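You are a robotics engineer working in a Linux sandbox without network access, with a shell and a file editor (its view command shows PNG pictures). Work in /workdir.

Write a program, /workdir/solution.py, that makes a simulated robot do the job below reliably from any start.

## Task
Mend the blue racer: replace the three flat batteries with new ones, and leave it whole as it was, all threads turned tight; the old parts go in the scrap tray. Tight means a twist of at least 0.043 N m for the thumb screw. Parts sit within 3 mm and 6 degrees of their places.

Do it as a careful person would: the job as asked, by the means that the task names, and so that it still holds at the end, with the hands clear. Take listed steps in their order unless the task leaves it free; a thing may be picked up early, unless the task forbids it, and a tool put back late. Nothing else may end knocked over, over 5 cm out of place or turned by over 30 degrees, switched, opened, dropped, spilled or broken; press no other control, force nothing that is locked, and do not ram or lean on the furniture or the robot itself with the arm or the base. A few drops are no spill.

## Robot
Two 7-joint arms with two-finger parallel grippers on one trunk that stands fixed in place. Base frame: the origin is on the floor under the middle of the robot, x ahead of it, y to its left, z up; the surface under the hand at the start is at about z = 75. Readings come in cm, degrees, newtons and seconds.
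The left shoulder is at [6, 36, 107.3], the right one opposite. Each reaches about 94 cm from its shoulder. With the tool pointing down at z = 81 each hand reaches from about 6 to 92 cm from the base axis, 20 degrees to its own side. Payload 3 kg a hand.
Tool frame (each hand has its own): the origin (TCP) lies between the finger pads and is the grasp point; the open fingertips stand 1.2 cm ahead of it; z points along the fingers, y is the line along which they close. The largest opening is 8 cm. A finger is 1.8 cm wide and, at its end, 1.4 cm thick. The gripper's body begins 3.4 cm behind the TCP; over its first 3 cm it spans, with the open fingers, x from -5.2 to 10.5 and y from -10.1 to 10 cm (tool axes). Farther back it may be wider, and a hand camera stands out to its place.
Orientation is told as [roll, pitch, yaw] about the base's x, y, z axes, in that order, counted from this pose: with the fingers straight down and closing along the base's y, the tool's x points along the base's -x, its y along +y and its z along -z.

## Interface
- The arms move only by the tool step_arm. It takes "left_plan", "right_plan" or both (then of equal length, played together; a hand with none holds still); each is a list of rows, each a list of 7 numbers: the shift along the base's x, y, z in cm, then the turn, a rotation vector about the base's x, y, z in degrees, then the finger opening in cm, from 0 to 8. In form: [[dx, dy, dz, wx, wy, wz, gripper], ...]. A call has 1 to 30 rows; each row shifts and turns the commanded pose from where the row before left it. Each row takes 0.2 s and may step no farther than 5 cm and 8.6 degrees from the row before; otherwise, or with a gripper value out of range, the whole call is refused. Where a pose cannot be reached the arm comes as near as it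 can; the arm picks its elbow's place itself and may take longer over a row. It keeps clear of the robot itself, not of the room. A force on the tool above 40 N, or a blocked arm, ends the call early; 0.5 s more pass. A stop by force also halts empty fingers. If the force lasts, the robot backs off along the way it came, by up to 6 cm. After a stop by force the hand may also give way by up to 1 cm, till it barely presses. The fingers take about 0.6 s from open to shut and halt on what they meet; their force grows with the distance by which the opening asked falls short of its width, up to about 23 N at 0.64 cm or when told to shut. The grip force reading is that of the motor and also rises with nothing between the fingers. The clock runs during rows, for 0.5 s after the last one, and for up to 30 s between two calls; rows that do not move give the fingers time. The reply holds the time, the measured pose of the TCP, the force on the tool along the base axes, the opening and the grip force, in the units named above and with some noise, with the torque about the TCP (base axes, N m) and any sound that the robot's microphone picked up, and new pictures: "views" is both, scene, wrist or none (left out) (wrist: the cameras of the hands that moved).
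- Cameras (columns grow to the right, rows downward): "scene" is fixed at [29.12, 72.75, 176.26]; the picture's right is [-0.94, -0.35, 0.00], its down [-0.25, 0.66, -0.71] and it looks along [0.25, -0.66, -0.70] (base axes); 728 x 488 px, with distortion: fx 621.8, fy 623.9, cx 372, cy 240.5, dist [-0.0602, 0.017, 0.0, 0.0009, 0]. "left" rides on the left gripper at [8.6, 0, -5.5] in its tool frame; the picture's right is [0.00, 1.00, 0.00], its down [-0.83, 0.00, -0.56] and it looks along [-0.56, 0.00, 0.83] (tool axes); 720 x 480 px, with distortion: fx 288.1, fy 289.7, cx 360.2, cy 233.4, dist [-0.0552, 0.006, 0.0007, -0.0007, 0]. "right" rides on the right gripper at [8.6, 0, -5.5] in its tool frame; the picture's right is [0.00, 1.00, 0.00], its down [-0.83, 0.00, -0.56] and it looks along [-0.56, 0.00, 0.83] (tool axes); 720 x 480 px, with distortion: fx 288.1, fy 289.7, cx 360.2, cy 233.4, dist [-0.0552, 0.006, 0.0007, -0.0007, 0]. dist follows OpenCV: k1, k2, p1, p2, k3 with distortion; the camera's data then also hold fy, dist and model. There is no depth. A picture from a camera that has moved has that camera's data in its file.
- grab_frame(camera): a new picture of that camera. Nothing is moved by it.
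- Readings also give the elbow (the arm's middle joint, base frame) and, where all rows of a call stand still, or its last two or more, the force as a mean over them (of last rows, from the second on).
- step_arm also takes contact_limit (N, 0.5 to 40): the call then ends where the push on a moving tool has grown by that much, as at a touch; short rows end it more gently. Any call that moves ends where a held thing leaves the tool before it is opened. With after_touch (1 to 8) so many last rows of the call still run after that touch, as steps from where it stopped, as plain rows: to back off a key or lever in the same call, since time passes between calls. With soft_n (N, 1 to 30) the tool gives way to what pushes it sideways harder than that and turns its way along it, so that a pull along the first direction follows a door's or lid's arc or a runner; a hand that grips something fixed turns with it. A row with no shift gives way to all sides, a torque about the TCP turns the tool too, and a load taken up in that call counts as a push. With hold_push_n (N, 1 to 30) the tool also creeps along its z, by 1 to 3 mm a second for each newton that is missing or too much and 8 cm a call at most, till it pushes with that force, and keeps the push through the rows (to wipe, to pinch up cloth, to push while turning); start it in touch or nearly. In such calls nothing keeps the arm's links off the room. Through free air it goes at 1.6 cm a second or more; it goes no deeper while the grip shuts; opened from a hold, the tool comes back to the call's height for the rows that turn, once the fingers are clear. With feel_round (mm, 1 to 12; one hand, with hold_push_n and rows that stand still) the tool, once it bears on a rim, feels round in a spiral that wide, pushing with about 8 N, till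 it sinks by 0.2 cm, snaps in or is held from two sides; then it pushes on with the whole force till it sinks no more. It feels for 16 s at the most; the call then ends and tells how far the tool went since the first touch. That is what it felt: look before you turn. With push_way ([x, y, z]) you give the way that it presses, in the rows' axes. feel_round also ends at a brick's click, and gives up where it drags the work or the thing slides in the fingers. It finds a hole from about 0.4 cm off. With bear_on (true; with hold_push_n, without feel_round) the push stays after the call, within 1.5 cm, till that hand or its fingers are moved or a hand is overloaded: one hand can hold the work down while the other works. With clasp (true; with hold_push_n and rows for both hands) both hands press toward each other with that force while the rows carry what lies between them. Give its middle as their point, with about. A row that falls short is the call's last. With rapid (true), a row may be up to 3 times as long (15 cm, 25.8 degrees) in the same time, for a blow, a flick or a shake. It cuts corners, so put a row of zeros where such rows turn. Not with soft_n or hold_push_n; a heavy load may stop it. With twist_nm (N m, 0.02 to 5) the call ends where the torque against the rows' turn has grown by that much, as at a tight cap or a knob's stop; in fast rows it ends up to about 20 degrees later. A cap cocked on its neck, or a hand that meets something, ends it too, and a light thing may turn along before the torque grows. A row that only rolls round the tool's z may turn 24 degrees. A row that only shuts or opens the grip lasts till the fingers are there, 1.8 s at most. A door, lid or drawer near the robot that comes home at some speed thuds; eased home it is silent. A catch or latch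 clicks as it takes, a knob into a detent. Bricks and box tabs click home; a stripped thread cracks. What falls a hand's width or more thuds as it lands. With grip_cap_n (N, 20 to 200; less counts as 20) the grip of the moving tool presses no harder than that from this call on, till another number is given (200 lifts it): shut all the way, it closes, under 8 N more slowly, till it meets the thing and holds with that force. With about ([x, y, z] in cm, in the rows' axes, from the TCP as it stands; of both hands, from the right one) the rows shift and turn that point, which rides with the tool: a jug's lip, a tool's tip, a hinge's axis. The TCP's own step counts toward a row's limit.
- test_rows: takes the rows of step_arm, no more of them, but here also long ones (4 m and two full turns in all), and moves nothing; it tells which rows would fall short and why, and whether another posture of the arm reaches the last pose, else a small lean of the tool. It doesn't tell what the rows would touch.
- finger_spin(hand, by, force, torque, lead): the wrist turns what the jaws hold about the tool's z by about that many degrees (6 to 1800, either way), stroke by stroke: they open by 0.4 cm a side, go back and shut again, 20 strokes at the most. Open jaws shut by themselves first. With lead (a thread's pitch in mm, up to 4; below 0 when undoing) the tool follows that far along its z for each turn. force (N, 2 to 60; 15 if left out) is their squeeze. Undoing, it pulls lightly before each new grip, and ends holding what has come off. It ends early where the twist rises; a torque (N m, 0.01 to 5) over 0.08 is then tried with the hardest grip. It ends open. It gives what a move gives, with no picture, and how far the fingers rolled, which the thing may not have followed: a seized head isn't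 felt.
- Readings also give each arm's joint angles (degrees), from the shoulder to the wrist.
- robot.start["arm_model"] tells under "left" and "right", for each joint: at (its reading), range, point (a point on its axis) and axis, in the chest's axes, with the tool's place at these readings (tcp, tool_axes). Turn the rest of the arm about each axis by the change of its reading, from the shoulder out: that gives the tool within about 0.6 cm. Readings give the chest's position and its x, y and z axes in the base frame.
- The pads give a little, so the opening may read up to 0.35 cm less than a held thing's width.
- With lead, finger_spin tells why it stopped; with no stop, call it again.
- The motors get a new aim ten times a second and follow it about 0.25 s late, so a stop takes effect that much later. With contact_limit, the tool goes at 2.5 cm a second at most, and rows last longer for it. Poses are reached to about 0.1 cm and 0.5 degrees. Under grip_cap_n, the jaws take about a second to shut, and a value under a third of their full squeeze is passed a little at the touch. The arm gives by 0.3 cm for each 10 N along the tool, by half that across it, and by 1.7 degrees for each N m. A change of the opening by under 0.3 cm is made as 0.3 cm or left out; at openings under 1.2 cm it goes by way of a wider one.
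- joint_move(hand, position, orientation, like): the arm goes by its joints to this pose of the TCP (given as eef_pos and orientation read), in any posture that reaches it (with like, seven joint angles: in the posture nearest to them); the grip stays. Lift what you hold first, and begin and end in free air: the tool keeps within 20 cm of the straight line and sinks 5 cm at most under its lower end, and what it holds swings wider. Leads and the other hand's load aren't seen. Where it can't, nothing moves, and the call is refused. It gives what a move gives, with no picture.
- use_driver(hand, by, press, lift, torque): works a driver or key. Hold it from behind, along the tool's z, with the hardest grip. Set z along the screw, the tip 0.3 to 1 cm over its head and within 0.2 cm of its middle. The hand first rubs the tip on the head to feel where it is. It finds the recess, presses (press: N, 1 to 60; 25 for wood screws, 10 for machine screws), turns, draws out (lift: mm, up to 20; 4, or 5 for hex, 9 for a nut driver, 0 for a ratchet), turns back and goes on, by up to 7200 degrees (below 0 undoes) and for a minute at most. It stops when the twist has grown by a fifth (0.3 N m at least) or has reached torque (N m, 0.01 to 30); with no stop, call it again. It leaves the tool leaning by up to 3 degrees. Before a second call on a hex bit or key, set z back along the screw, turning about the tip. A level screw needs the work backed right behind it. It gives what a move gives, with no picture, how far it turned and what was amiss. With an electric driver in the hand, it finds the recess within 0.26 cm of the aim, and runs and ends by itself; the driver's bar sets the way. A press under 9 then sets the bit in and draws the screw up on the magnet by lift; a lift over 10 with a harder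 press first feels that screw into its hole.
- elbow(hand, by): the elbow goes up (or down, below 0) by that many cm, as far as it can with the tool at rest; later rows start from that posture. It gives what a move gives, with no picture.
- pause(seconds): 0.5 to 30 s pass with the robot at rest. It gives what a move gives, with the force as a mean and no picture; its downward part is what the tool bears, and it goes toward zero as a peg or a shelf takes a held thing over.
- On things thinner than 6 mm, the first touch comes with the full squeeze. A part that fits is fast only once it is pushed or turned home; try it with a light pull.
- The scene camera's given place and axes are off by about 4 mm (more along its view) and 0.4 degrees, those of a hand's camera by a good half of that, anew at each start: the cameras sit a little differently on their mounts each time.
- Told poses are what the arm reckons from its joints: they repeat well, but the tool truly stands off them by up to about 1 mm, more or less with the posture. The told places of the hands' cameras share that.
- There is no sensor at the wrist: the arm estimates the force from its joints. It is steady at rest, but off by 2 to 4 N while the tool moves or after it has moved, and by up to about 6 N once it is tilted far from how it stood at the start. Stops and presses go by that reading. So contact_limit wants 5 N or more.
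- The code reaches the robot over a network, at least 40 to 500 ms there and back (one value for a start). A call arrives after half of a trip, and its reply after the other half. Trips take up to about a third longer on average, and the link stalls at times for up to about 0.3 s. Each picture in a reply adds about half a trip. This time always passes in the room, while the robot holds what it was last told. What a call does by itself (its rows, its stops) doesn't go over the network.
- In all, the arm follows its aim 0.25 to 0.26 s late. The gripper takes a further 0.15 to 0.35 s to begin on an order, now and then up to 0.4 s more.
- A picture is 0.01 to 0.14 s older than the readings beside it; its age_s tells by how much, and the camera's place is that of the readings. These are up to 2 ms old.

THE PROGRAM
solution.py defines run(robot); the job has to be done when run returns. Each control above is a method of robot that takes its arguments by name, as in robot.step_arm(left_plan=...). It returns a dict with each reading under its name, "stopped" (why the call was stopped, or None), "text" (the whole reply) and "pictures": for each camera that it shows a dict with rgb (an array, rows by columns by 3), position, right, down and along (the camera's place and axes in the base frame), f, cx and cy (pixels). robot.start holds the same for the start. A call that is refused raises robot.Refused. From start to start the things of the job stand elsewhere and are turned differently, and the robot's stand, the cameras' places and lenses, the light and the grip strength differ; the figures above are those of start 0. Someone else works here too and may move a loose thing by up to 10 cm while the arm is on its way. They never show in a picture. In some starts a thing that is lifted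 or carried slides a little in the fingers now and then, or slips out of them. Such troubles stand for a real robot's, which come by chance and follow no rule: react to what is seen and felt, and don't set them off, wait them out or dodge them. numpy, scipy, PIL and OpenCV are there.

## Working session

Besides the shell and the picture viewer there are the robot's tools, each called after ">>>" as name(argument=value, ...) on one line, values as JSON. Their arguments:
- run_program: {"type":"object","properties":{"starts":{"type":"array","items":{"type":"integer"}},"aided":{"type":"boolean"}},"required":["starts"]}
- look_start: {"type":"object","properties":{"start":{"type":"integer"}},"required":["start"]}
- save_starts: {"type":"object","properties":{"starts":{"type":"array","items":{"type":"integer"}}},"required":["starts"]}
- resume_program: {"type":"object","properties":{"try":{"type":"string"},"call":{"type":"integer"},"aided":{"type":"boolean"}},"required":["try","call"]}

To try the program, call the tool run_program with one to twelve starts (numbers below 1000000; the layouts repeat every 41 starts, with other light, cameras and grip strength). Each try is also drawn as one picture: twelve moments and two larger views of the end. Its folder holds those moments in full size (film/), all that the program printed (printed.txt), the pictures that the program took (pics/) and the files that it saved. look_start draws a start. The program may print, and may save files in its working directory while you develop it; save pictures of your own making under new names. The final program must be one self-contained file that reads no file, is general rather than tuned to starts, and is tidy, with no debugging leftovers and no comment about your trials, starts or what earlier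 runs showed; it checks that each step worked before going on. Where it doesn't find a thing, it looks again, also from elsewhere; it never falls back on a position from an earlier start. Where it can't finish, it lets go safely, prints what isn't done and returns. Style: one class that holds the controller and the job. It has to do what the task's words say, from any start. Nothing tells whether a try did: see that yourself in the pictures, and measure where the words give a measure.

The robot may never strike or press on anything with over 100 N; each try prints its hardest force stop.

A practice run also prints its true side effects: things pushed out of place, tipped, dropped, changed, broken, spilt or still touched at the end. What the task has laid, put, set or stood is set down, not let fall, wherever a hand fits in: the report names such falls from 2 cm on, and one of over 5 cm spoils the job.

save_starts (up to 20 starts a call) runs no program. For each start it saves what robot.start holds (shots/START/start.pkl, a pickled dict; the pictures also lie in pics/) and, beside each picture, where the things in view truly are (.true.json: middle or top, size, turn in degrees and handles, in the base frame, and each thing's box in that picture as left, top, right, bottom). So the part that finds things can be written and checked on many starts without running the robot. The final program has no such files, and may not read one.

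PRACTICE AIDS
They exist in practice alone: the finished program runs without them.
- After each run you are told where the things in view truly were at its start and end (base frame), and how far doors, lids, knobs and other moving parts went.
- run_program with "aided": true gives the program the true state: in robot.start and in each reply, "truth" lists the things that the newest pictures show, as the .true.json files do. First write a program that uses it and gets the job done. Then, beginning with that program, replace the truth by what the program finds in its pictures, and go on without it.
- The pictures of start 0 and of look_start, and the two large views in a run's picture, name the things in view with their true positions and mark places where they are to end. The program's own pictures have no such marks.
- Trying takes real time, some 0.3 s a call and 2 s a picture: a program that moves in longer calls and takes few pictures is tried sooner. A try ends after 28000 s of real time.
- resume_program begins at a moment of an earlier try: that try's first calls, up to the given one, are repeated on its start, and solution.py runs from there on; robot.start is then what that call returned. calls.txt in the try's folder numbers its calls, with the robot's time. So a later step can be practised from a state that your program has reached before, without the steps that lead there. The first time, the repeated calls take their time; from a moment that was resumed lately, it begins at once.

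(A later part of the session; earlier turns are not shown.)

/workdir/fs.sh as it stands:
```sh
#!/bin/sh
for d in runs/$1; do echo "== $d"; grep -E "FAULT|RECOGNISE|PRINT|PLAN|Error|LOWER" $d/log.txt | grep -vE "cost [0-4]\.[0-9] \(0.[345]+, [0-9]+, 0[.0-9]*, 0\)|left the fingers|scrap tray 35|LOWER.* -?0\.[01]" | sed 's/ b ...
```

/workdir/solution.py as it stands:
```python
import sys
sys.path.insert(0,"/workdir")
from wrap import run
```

```bash
cd /workdir && ./fs.sh '047*' 60 | grep -vE "REC (19|7) -?0\.[0-3]"
```

```text
== runs/047_start1
 REC 19 0.94 [-10,11,-5,-90,-1] err [-0.0,0.0,0.1]
FAULT [74.4,-5.7,87.8]
 REC 7 0.45 [-10,5,-6,-74,90] err [0.0,-0.0,0.0]
 REC 19 0.84 [-10,5,-6,-75,90] err [-0.0,-0.0,0.1]
 REC 7 0.46 [-10,5,-6,-75,90] err [0.0,0.0,0.0]
 REC 7 0.40 [-10,5,-6,-75,90] err [0.0,-0.0,0.0]
 REC 19 0.88 [-10,5,-6,-74,90] err [0.1,0.0,0.1]
 REC 7 0.46 [-10,5,-6,-76,90] err [0.0,-0.0,0.1]
 PLAN left [72.5,-8.1,78.1,14.4,-32.0] cost 98.3 (0.1,0,0,0)
c353 hand met something on its way
 PLAN left [72.6,-8.1,78.2,-165.5,24.0] cost 94.8 (0.1,0,0,0)
c358 hand met something on its way
 PLAN right [72.6,-8.1,78.2,194.4,24.0] cost 95.8 (0.1,0,0,0)
c365 hand met something on its way
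 PLAN right [72.4,-8.1,78.1,194.4,40.0] cost 98.8 (0.1,0,0,0)
c370 hand met something on its way
 PLAN left [72.4,-8.1,78.1,-165.5,40.0] cost 99.7 (0.1,0,0,0)
c377 hand met something on its way
c379 GAVE UP lies where no hand gets at it
== runs/047_start22
FAULT [74.3,-10.7,87.6]
 REC 19 1.04 [-10,7,-6,-90,180] err [-0.0,0.0,-0.0]
 PLAN DRAG right [69.5,-8.1,79.8,15.0,-40.0] 8 [-1.4,-1.4,0.0] cost 25.8
 REC 19 0.97 [-10,8,-6,-43,90] err [0.0,-0.0,-0.0]
 PLAN right [70.3,-13.0,78.2,196.9,8.0] cost 28.6 (0.1,0,0,-30)
 REC 19 1.01 [7,12,-6,120,91] err [0.1,-0.0,-0.0]
 PLAN left [65.6,4.2,78.0,29.7,-32.0] cost 11.1 (0.1,0,0,0)
 REC 19 0.94 [21,-3,-6,-90,-180] err [0.0,0.4,0.4] TRUE [[21,-3,-6]]
 PLAN left [81.3,18.7,78.0,90.0,52.0] cost 15.3 (0.1,0,0,0)
c273 hand does not get to its place
 PLAN left [81.5,18.4,78.0,75.0,40.0] cost 15.6 (0.1,0,0,0)
c284 hand does not get to its place
 PLAN left [81.5,18.4,77.8,-60.0,-12.0] cost 19.5 (0.1,0,0,0)
c294 fingers have missed thumb screw
 REC 19 0.99 [21,-3,-6,0,57] err [-0.0,-0.1,-0.1]
 PLAN left [81.4,18.7,77.9,-90.3,0.0] cost 11.2 (0.5,0,0,0)
c340 screw does not stand in its stand
 REC 19 0.96 [-11,11,-5,-89,0] err [0.0,-0.0,-0.0]
RECOVERED
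FAULT [66.7,-13.7,86.2]
 REC 19 0.96 [-11,11,-5,-89,0] err [0.0,0.0,-0.0]
RECOVERED
FAULT [78.3,-9.2,87.7]
 REC 19 0.82 [-7,2,1,-69,89] err [-0.0,-0.0,0.0]
 PLAN right [75.7,-9.7,84.9,200.9,8.0] cost 33.7 (0.1,0,0,0)
 REC 19 0.73 [-6,2,1,-71,91] err [-0.0,0.0,0.0]
 PLAN DRAG right [71.4,-8.2,85.8,75.0,0.0] 8 [2.4,-2.4,0.0] cost 8.3
 REC 19 0.79 [-8,2,1,-56,89] err [0.0,-0.0,0.0]
 PLAN DRAG right [76.5,-10.7,85.9,60.0,0.0] 0 [2.4,-2.4,0.0] cost 7.7
 REC 19 0.85 [-9,1,1,-49,90] err [-0.0,-0.0,-0.0]
 REC 19 1.05 [1,12,-6,90,90] err [0.0,-0.0,0.0]
 PLAN right [65.4,-1.5,78.0,179.7,56.0] cost 24.5 (0.1,0,0,0)
 LOWER 0.75
 LOWER 0.72
RECOVERED
FAULT [78.2,-9.3,87.8]
 REC 19 0.71 [-8,2,1,-90,91] err [-0.0,-0.0,-0.0]
 PLAN right [76.2,-10.7,84.7,179.5,0.0] cost 22.6 (0.5,0,0,0)
c578 fingers do not get round thumb screw
 REC 19 0.51 [-8,2,1,-94,90] err [0.0,0.0,-0.1]
 REC 7 0.51 [-8,2,1,-94,90] err [0.0,0.0,-0.1]
 REC 19 0.46 [-8,2,1,-92,91] err [-0.0,0.0,-0.0]
 REC 7 0.54 [-8,2,1,-95,90] err [0.0,0.0,-0.1]
 REC 19 0.45 [-8,2,1,16,58] err [0.6,-0.4,-0.4] TRUE [[-8,3,1]]
 REC 7 0.55 [-8,2,1,-94,90] err [0.0,0.0,-0.1]
 REC 19 0.75 [-8,2,1,-107,90] err [0.0,0.0,-0.0]
 REC 7 0.54 [-8,2,1,-94,90] err [0.0,0.0,-0.1]
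 REC 19 0.57 [-8,2,1,150,58] err [0.9,0.5,-0.5] TRUE [[-8,3,1]]
 REC 7 0.55 [-8,2,1,-94,90] err [0.0,0.0,-0.1]
 REC 19 0.40 [-61,-21,-7,164,90] err [24.2,-52.3,-8.1] TRUE [[-8,3,1]]
 PLAN DRAG right [71.4,-9.5,85.9,75.0,0.0] 8 [-0.0,-3.5,0.0] cost 8.6
== runs/047_start36
FAULT [78.2,-9.1,87.7]
 REC 19 0.72 [-9,-3,1,151,90] err [0.1,0.0,0.1]
 PLAN right [81.4,-11.7,84.7,30.6,0.0] cost 19.9 (0.5,0,0,-30)
 REC 19 1.06 [8,12,-6,108,90] err [0.0,-0.0,0.0]
 PLAN left [65.7,4.4,78.1,18.3,-32.0] cost 11.0 (0.1,0,0,0)
 REC 19 0.97 [21,-3,-6,-10,58] err [-0.0,0.0,-0.0]
 PLAN left [81.3,19.1,77.9,80.3,52.0] cost 13.8 (0.1,0,0,0)
c254 hand does not get to its place
 PLAN left [81.4,19.0,78.0,-99.7,-36.0] cost 13.8 (0.1,0,0,0)
RECOVERED
FAULT [76.5,-9.9,87.7]
 REC 19 0.45 [-13,6,-6,-10,90] err [-0.1,0.1,0.1]
 REC 7 0.83 [-14,7,-6,8,90] err [-0.0,0.0,0.0]
 PLAN right [71.5,-16.5,78.3,208.2,8.0] cost 40.7 (0.1,0,0,-70)
 REC 19 1.07 [7,12,-6,160,90] err [-0.0,0.0,0.1]
 PLAN left [66.0,4.0,78.3,29.6,-4.0] cost 30.7 (0.1,0,0,-40)
 REC 19 0.89 [1,12,-6,129,90] err [-0.0,0.1,0.0]
 PLAN right [65.5,-1.8,78.1,38.9,-32.0] cost 10.9 (0.1,0,0,0)
 REC 19 1.08 [-22,-3,-6,-179,58] err [-0.0,0.1,-0.0]
 PLAN right [81.2,-24.8,77.9,90.5,0.0] cost 11.1 (0.5,0,0,0)
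c454 screw does not stand in its stand
 REC 19 0.94 [-10,11,-5,-90,-1] err [0.0,0.0,0.0]
RECOVERED
FAULT [66.6,-13.7,86.3]
 REC 19 0.94 [-10,11,-5,-90,-1] err [0.0,0.0,0.1]
RECOVERED
FAULT [66.6,-13.8,86.3]
 REC 19 0.94 [-11,11,-5,-90,-1] err [0.0,0.0,0.0]
RECOVERED
FAULT [76.3,-10.0,87.9]
 REC 19 0.58 [-10,6,-6,-149,90] err [0.0,0.0,0.0]
 PLAN right [71.7,-13.0,78.3,201.1,8.0] cost 79.0 (0.1,0,0,80)
c558 fingers do not get round thumb screw
 REC 19 0.88 [-10,6,-6,-148,89] err [-0.0,0.0,0.0]
 PLAN right [71.7,-13.0,78.3,201.8,12.0] cost 90.4 (0.1,0,0,80)
c579 fingers do not get round thumb screw
 REC 19 0.83 [-10,6,-6,-149,89] err [-0.0,0.0,0.0]
 PLAN right [71.4,-13.3,78.1,221.4,32.0] cost 94.1 (0.1,0,0,-80)
 REC 19 0.99 [7,12,-6,179,91] err [0.0,0.1,0.0]
 PLAN left [66.3,4.0,78.2,28.8,-8.0] cost 37.3 (0.1,0,0,-60)
 REC 19 1.09 [1,13,-6,118,90] err [0.1,0.0,0.0]
 PLAN right [64.9,-1.8,78.1,28.0,-32.0] cost 10.9 (0.1,0,0,0)
 LOWER 0.21
 REC 19 1.05 [-21,-3,-6,-172,58] err [-0.0,0.0,-0.0]
 PLAN right [81.3,-24.5,77.9,97.7,0.0] cost 11.3 (0.5,0,0,0)
c731 screw does not stand in its stand
 REC 19 0.93 [-10,11,-5,-90,-1] err [-0.0,0.1,0.1]
RECOVERED
FAULT [66.7,-13.7,86.3]
 REC 19 0.96 [-10,11,-5,-90,0] err [-0.0,0.1,0.1]
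RECOVERED
== runs/047_start38
c137 screw does not stand in its stand
 REC 19 0.88 [-11,11,-5,-90,0] err [-0.1,0.0,0.0]
FAULT [65.4,2.8,87.8]
 REC 19 0.70 [-9,6,-6,-90,-180] err [-0.0,0.0,0.0]
 PLAN DRAG left [67.0,7.2,79.6,-180.0,0.0] 8 [-2.4,-2.4,0.0] cost 81.1
c177 hand met something on its way
 PLAN DRAG right [67.0,7.2,79.6,180.0,0.0] 8 [-2.4,-2.4,0.0] cost 81.2
c183 hand met something on its way
 PLAN DRAG right [69.4,-1.5,79.6,30.0,0.0] 8 [-2.4,-2.4,0.0] cost 82.5
c187 hand met something on its way
 PLAN DRAG left [69.4,-1.5,79.6,-150.0,0.0] 8 [-2.4,-2.4,0.0] cost 82.6
c193 hand met something on its way
 PLAN DRAG right [69.4,-1.5,79.6,210.0,0.0] 8 [-2.4,-2.4,0.0] cost 83.0
c199 hand met something on its way
 PLAN DRAG left [67.0,2.5,79.6,-0.0,0.0] 0 [-2.4,-2.4,0.0] cost 91.7
c205 hand met something on its way
 PLAN DRAG right [67.0,-2.1,79.6,0.0,0.0] 8 [-2.4,-2.4,0.0] cost 91.8
c211 hand met something on its way
c213 GAVE UP step keeps going wrong
== runs/047_start43
 REC 19 0.94 [-11,11,-5,-90,-1] err [-0.0,0.0,0.0]
RECOVERED
FAULT [61.4,-16.9,87.8]
 REC 19 1.15 [-9,7,-6,-90,-180] err [-0.0,0.0,0.0]
 PLAN DRAG right [57.0,-16.2,79.9,75.0,-40.0] 8 [-2.4,-2.4,0.0] cost 74.6
 REC 19 0.95 [-9,7,-6,-55,90] err [-0.1,0.0,-0.0]
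 PLAN right [60.5,-17.4,78.2,195.3,12.0] cost 26.1 (0.1,0,0,-20)
 REC 19 1.04 [-22,-3,-6,-155,90] err [-0.0,0.0,-0.0]
 REC 19 0.97 [1,12,-6,89,90] err [-0.0,-0.0,0.0]
 PLAN right [55.1,-6.4,78.0,179.3,56.0] cost 23.9 (0.1,0,0,0)
c325 screw does not stand in its stand
 REC 19 0.98 [-10,11,-5,-90,0] err [-0.0,0.1,0.0]
RECOVERED
FAULT [56.5,-18.6,86.4]
 REC 19 0.98 [-10,11,-5,-90,0] err [-0.0,0.0,0.0]
RECOVERED
FAULT [56.6,-18.7,86.3]
 REC 19 0.99 [-10,11,-5,-90,0] err [-0.0,0.0,0.0]
RECOVERED
FAULT [66.4,-14.8,87.8]
 REC 19 0.62 [-14,6,-6,9,90] err [0.0,0.0,0.0]
 PLAN right [61.5,-21.7,78.2,209.0,8.0] cost 40.4 (0.1,0,0,-70)
 REC 19 1.05 [-19,-3,-6,-173,58] err [-0.0,0.1,-0.0]
 PLAN right [71.2,-27.5,78.0,-82.7,40.0] cost 13.4 (0.1,0,0,0)
 REC 19 1.17 [-20,0,-6,-90,180] err [-0.0,0.0,0.0]
 PLAN DRAG right [68.4,-27.5,79.6,45.0,0.0] 0 [2.4,-2.4,0.0] cost 20.1
 REC 19 0.97 [-20,-2,-6,35,58] err [-0.0,0.0,-0.0]
 PLAN right [70.3,-28.2,78.1,-55.1,32.0] cost 11.3 (0.1,0,0,0)
 REC 19 0.85 [8,12,-6,88,90] err [-0.0,0.0,0.0]
 PLAN right [55.1,-0.3,78.1,177.7,56.0] cost 24.6 (0.1,0,0,0)
 LOWER 0.82
 LOWER 0.79
 LOWER 0.82
 LOWER 0.85
 LOWER 0.82
 LOWER 0.86
c577 screw does not stand in its stand
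 REC 19 0.99 [-10,11,-5,-90,0] err [-0.0,0.0,0.0]
RECOVERED
FAULT [68.2,-14.1,87.9]
 REC 19 0.98 [-7,-2,0,-90,180] err [-0.0,0.0,0.0]
 PLAN right [70.4,-14.3,84.7,165.0,44.0] cost 33.7 (0.1,0,0,0)
c623 fingers do not get round thumb screw
 REC 19 0.93 [-7,-2,0,-90,180] err [-0.0,0.0,0.0]
 PLAN DRAG right [66.5,-12.0,86.3,60.0,0.0] 8 [-0.0,-3.5,0.0] cost 21.5
 REC 19 0.80 [-7,-2,1,2,90] err [-0.0,0.0,0.0]
 PLAN DRAG right [69.9,-15.1,85.9,60.0,0.0] 0 [-0.0,-3.5,0.0] cost 6.7
 REC 19 0.85 [-11,-1,1,151,90] err [-0.0,0.1,0.0]
 PLAN right [68.8,-19.2,84.8,61.3,-56.0] cost 24.8 (0.1,0,0,0)
 LOWER 0.77
 LOWER 0.85
 LOWER 0.86
 LOWER 0.59
c710 screw does not stand in its stand
 REC 19 0.94 [-11,11,-5,-90,0] err [-0.0,-0.0,0.0]
RECOVERED
== runs/047_start6
FAULT [61.3,-10.1,87.7]
 REC 7 0.72 [-10,6,-6,-74,90] err [-0.0,-0.0,0.1]
 PLAN right [57.5,-13.4,78.3,196.1,12.0] cost 86.2 (0.1,0,0,0)
c179 hand met something on its way
 PLAN right [57.2,-13.5,78.2,196.1,32.0] cost 71.5 (0.1,0,0,0)
c184 hand met something on its way
 PLAN right [57.1,-13.5,78.2,16.1,-36.0] cost 71.9 (0.1,0,0,0)
c190 hand met something on its way
 PLAN right [57.4,-13.4,78.3,196.1,12.0] cost 98.4 (0.1,0,0,0)
c196 hand met something on its way
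 PLAN left [57.1,-13.5,78.2,-163.9,32.0] cost 69.5 (0.1,0,0,0)
c204 hand met something on its way
 PLAN left [57.4,-13.4,78.3,-163.9,12.0] cost 83.3 (0.1,0,0,0)
c209 hand met something on its way
 PLAN left [57.4,-13.4,78.3,-163.9,12.0] cost 98.3 (0.1,0,0,0)
c214 hand met something on its way
c216 GAVE UP step keeps going wrong
```

```bash
cd /workdir && ls && cat build.sh && wc -l p1.py p2.py && cat cfg.json
```

```text
__pycache__
aided.py
build.sh
cases.py
cfg.json
cfg_faults.json
cfg_screw.json
chk.py
ctx.sh
data.py
dev.py
ed.py
faults.py
final.py
fitlib.py
fs.sh
head.py
j7.py
jig.py
mont.py
p1.py
p1_old.py
p1_v2.py
p2.py
p2_old.py
p2_v2.py
pics
runs
scen.py
shots
show.py
slide.py
sm.sh
solution.py
start0
t1.py
t10.py
t11.py
t12.py
t13.py
t14.py
t15.py
t16.py
t2.py
t3.py
t4.py
t5.py
t6.py
t7.py
t8.py
t9.py
tab.py
v
vis.py
wrap.py
#!/bin/sh
cd /workdir; cat p1.py p2.py > final.py; python3 -c "import final" || exit 1
if [ "$1" = final ]; then cp final.py solution.py; else printf 'import sys\nsys.path.insert(0,"/workdir")\nfrom wrap import run\n' > solution.py; fi
  298 p1.py
 1298 p2.py
 1596 total
{"scenario":"screw","n":6,"faults":{"seed":5,"p":{"screw":1}}}
```

```bash
cd /workdir && cat p1.py
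```

```text
"""Changes the three batteries of the blue racer.

Lengths are in cm, angles in degrees and forces in newtons. A frame is a 4 x 4 pose.
A stance of a hand is [x, y, z, yaw, tilt]. In the hand's frame z points away from the
fingertips, y is the line along which they close, and the camera sits on the -x side.
In the car's frame the origin is the middle of the battery bay, level with the upturned
chassis; x runs from the screw to the switch and y toward the screw's stand.
"""
from collections import namedtuple
from itertools import chain, product
from types import SimpleNamespace

import cv2
import numpy as np
from scipy.optimize import least_squares
from scipy.spatial.transform import Rotation


# ---------------------------------------------------------------------------- geometry

def pose(at=(0, 0, 0), yaw=0, tilt=0):
    """The frame at a point, tilted about its y axis and then turned about the vertical."""
    cy, ct = np.cos(np.radians([yaw, tilt]))
    sy, st = np.sin(np.radians([yaw, tilt]))
    return np.array([[cy * ct, -sy, cy * st, at[0]], [sy * ct, cy, sy * st, at[1]],
                     [-st, 0, ct, at[2]], [0, 0, 0, 1]])


def frame_of(stance):
    return pose(stance[:3], *stance[3:])


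def stance_of(frame):
    angles = np.arctan2([-frame[0, 1], -frame[2, 0]], [frame[1, 1], frame[2, 2]])
    return np.r_[frame[:3, 3], np.degrees(angles)]


def place(frame, points):
    return np.asarray(points, float) @ frame[:3, :3].T + frame[:3, 3]


def within(frame, other):
    """The other frame as it is seen from the first."""
    return np.linalg.inv(frame) @ other


def nudge(frame, change, axes):
    """Shifts a frame, and turns it about its own origin, along the given axes."""
    moved = frame.copy()
    moved[:3, 3] += axes @ change[:3]
    moved[:3, :3] = cv2.Rodrigues(axes @ np.radians(change[3:6]))[0] @ frame[:3, :3]
    return moved


def grid(xs, ys, zs):
    return np.array(list(product(xs, ys, zs)), float)


def slab(half_x, half_y, low, high, radius=0, at=(0, 0)):
    """The corners of an upright block with rounded edges."""
    arc = np.radians(np.arange(0, 91, 15))
    corner = np.c_[half_x - radius * (1 - np.cos(arc)), half_y - radius * (1 - np.sin(arc))]
    points = [[*(p * [sx, sy] + at), z] for p in corner
              for sx, sy, z in product((1, -1), (1, -1), (low, high))]
    return np.unique(np.round(points, 4), axis=0)


def disc(radius, low, high, at=(0, 0)):
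    return slab(radius, radius, low, high, radius, at)


def rod(radius, start, end):
    """A cylinder along x."""
    return disc(radius, start, end)[:, ::-1]


def ring(*radii):
    """Level shifts in eight directions, for each of the radii."""
    return [radius * np.array([np.cos(way), np.sin(way), 0]) for radius in radii
            for way in np.radians([0, 180, 90, 270, 45, 225, 135, 315])]


def distance(frame, other):
    return np.linalg.norm(frame[:3, 3] - other[:3, 3])


def intrusion(obstacles, points, margin):
    """How deep the deepest of the points is in one of the blocks."""
    frames, halves = obstacles
    local = frames[..., :3] @ points.T + frames[..., 3:]
    inside = (halves + margin - abs(local[:, :2])).min(1)
    return max(np.minimum(inside, -local[:, 2]).max(), 0)


def headroom(obstacles, points, margin):
    """How far the points have to rise to be above all of the blocks."""
    frames, halves = obstacles
    local = frames[..., :3] @ points.T + frames[..., 3:]
    return -local[:, 2][(abs(local[:, :2]) < halves + margin).all(1)].min()


# ------------------------------------------------------------------------------ vision

# Colours, as weights on the logarithms of red, green and blue, and the step of an edge.
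WARM, ORANGE, RED, PINK, LIGHT = np.float32(
    [[.5, .5, -1], [1, 0, -1], [1, -1, 0], [1, -2, 1], [.33, .34, .33]])
CONTRAST = 0.2
RIM_POINTS = 72


def mounted(view, mount):
    """Corrects the told place of a view's camera by a shift and a turn in its own axes."""
    view.at = view.told_at + mount[:3] @ view.told_axes
    view.axes = cv2.Rodrigues(np.radians(mount[3:6]))[0] @ view.told_axes
    return view


def project(view, points):
    ray = (np.asarray(points, float) - view.at) @ view.axes.T
    depth = np.maximum(ray[..., 2], 1e-3)
    x, y = np.clip(ray[..., 0] / depth, -2, 2), np.clip(ray[..., 1] / depth, -2, 2)
    k1, k2, p1, p2, k3 = view.distortion
    r = x * x + y * y
    gain = 1 + r * (k1 + r * (k2 + r * k3))
    return view.centre + view.focal * np.stack(
        [x * gain + 2 * p1 * x * y + p2 * (r + 2 * x * x),
         y * gain + 2 * p2 * x * y + p1 * (r + 2 * y * y)], -1)


def hide(view, points):
    """Marks the part of a view that a convex shape covers."""
    hull = cv2.convexHull(project(view, points).round().astype(np.int32))
    cv2.fillConvexPoly(view.clear, hull, 0)
    cv2.polylines(view.clear, [hull], True, 0, 6)


def shade(view, colour):
    """The view as an image of one colour."""
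    if tuple(colour) not in view.shades:
        view.shades[tuple(colour)] = view.log @ colour
    return view.shades[tuple(colour)]


def without(view, points):
    """A copy of a view in which a convex shape hides what lies behind it."""
    masked = SimpleNamespace(**{**vars(view), "clear": view.clear.copy()})
    hide(masked, points)
    return masked


def sample(image, pixels):
    table = pixels.astype(np.float32).reshape(-1, pixels.shape[-2], 2)
    return cv2.remap(image, table, None, cv2.INTER_LINEAR).reshape(pixels.shape[:-1])


def rim(flat, count):
    """Evenly spread points round the convex hull of flat points, as weights on those
    points, with the outward normal at each."""
    order = cv2.convexHull(flat.astype(np.float32), returnPoints=False)[:, 0]
    sides = flat[np.roll(order, -1)] - flat[order]
    lengths = np.linalg.norm(sides, axis=1)
    ends = np.cumsum(lengths)
    run = (np.arange(count) + .5) / count * ends[-1]
    side = np.searchsorted(ends, run)
    back = (ends[side] - run) / lengths[side]
    weights = np.zeros((count, len(flat)))
    weights[np.arange(count), order[side]] = back
    weights[np.arange(count), np.roll(order, -1)[side]] = 1 - back
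    return weights, sides[side, ::-1] * [1, -1] / lengths[side, None]


def outline(view, frame, shape, axes):
    """The pixels in clear sight on a convex shape's outline, their outward normals, and
    how they move with the shape."""
    points = place(frame, shape)
    ray = (points - view.at) @ view.axes.T
    if ray[:, 2].min() < 1:
        return None
    weights, normals = rim(ray[:, :2] / ray[:, 2:], RIM_POINTS)
    points = weights @ points
    pixels = project(view, points)
    seen = sample(view.clear, pixels) > 0
    if seen.sum() < 12:
        return None
    ways = [*axes.T, *(np.cross(np.radians(axis), points - frame[:3, 3]) for axis in axes.T)]
    motion = np.stack([project(view, points + .01 * way) - pixels for way in ways], -1) * 100
    return pixels[seen], normals[seen], motion[seen]


def fit(views, parts, frame, slack, span=0, axes=None):
    """Moves a model until its outlines lie on the edges in the views.

    Each part is a convex shape with the colour in which it stands out. The slack is the
    doubt in each shift and turn; the span is how far to try level shifts first. Returns
    the frame, the share of the outlines in sight that was found (its match), and how many
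    whole outlines that is worth (its support).
    """
    if axes is None:
        axes = pose(yaw=stance_of(frame)[3])[:3, :3]
    pairs = [(view, shape, shade(view, colour)) for view in views for shape, colour in parts]

    def outlines(at):
        traced = [(outline(view, at, shape, axes), image) for view, shape, image in pairs]
        return [(*line, image) for line, image in traced if line]

    if span:
        steps = np.linspace(-span, span, 2 * int(min(span / .07, 15)) + 1)
        shifts = grid(steps, steps if slack[1] > .05 else [0], [0])
        score = -1e-3 * np.linalg.norm(shifts, axis=1)
        for pixels, normals, motion, image in outlines(frame):
            moved = pixels + np.einsum("nij,sj->sni", motion[..., :3], shifts)
            rise = sample(image, moved - 2.5 * normals) - sample(image, moved + 2.5 * normals)
            score += np.tanh(rise / (2 * CONTRAST)).sum(1)
        frame = nudge(frame, np.r_[shifts[score.argmax()], 0, 0, 0], axes)
    # The seventh unknown is by how many pixels the outlines look swollen.
    change, stiffness = np.zeros(7), np.r_[np.maximum(slack, 1e-4), .7] ** -2
    for reach in (7, 5, 4, 3, 3, 3):
        lines = outlines(nudge(frame, change, axes))
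        if not lines:
            return SimpleNamespace(frame=frame, match=0.0, support=0.0)
        across = np.arange(-reach - 1.5, reach + 1.6, .25)
        offsets, slopes, gaps, weights = across[6:-6], [], [], []
        for pixels, normals, motion, image in lines:
            cut = sample(image, pixels[:, None] + normals[:, None] * (across + change[6])[:, None])
            rise = cut[:, :-12] - cut[:, 12:]
            best = (rise * np.exp(-.5 * (offsets / reach) ** 2)).argmax(1)
            top = rise[np.arange(len(best)), best]
            peak = (rise - .6 * top[:, None]).clip(0) * (abs(offsets - offsets[best, None]) < 2.1)
            gaps.append(peak @ offsets / (peak.sum(1) + 1e-9))
            weights.append((top / CONTRAST - .3).clip(0, 1))
            slopes.append(np.c_[np.einsum("ni,nij->nj", normals, motion), np.ones(len(best))])
        slopes, gaps, weights = map(np.concatenate, (slopes, gaps, weights))
        step = np.zeros(7)
        for _ in range(4):
            trust = slopes.T * weights / (1 + ((gaps - slopes @ step) * 4 / reach) ** 2) ** 2 / 4
            step = np.linalg.solve(trust @ slopes + np.diag(stiffness),
                                   trust @ gaps - stiffness * change)
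        change += step
    hits = (weights > .3) & (abs(gaps - slopes @ step) < 1.3)
    return SimpleNamespace(frame=nudge(frame, change, axes), match=hits.mean(),
                           support=(hits - .35).sum() / RIM_POINTS / .65)


def band(views, frame, colour):
    """How much more of a colour a battery shows at its plus end than along its barrel."""
    points, steps = place(frame, grid(np.linspace(-2, 2, 13), (-.3, 0, .3), [.2])), []
    for view in views:
        pixels = project(view, points)
        if sample(view.clear, pixels)[15:].all():
            values = sample(shade(view, colour), pixels)
            steps.append(np.median(values[-6:]) - np.median(values[15:27]))
    return np.median(steps) if steps else 0


def sweep(views, parts, tilt, middle, half, heights, yaws, cell, count):
    """The likeliest frames of a model that lies at one of the heights, anywhere within
    half of the middle, judged on the views as laid flat on a map of square cells."""
    shapes = [place(pose(tilt=tilt), shape) for shape, _ in parts]
    size, pad = int(half / cell), int(np.abs(np.concatenate(shapes)).max() * 1.5 / cell) + 1
    steps = np.arange(-size, size + 1) * cell
    ground = np.stack(np.meshgrid(middle[0] + steps, middle[1] + steps, 0, indexing="ij"), -1)
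    ways = np.radians(np.arange(8) * 22.5)
    ways = np.round(2.5 * np.c_[np.cos(ways), np.sin(ways)]).astype(int)
    width, found = len(steps), []
    for height in heights:
        fields = []
        for shape, (_, colour) in zip(shapes, parts):
            field, seen = np.zeros((8, width, width), np.float32), 0
            for view in views:
                pixels = project(view, ground[:, :, 0] + UP * (height + shape[:, 2].mean()))
                flat = cv2.blur(sample(shade(view, colour), pixels), (2, 2))
                clear = cv2.erode(sample(view.clear, pixels), np.ones((7, 7)), borderValue=0)
                for layer, way in zip(field, ways):
                    rise = np.roll(flat, way, (0, 1)) - np.roll(flat, -way, (0, 1))
                    layer += clear * np.tanh(rise / (2 * CONTRAST))
                seen = seen + clear
            field = np.pad(field / np.maximum(seen, min(2, len(views))), [(0,), (pad,), (pad,)])
            fields.append([*field, *-field])
        scores = np.zeros((len(yaws), width, width), np.float32)
        for score, yaw in zip(scores, yaws):
            for shape, field in zip(shapes, fields):
                flat = place(pose(yaw=yaw), shape)[:, :2]
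                weights, normals = rim(flat, 32)
                layers = np.round(np.arctan2(normals[:, 1], normals[:, 0]) * 8 / np.pi)
                for (i, j), layer in zip((weights @ flat / cell).round().astype(int) + pad, layers):
                    score += field[int(layer)][i:i + width, j:j + width]
        best = scores.max(0)
        peaks = np.argwhere(best == cv2.dilate(best, np.ones((9, 9))))
        for i, j in peaks[np.argsort(-best[tuple(peaks.T)])[:count]]:
            at = ground[i, j, 0] + UP * height
            found.append((best[i, j], pose(at, yaws[scores[:, i, j].argmax()], tilt)))
    frames = []
    for _, frame in sorted(found, key=lambda entry: -entry[0]):
        if all(distance(frame, other) > 9 * cell for other in frames):
            frames.append(frame)
    return frames[:count]
```

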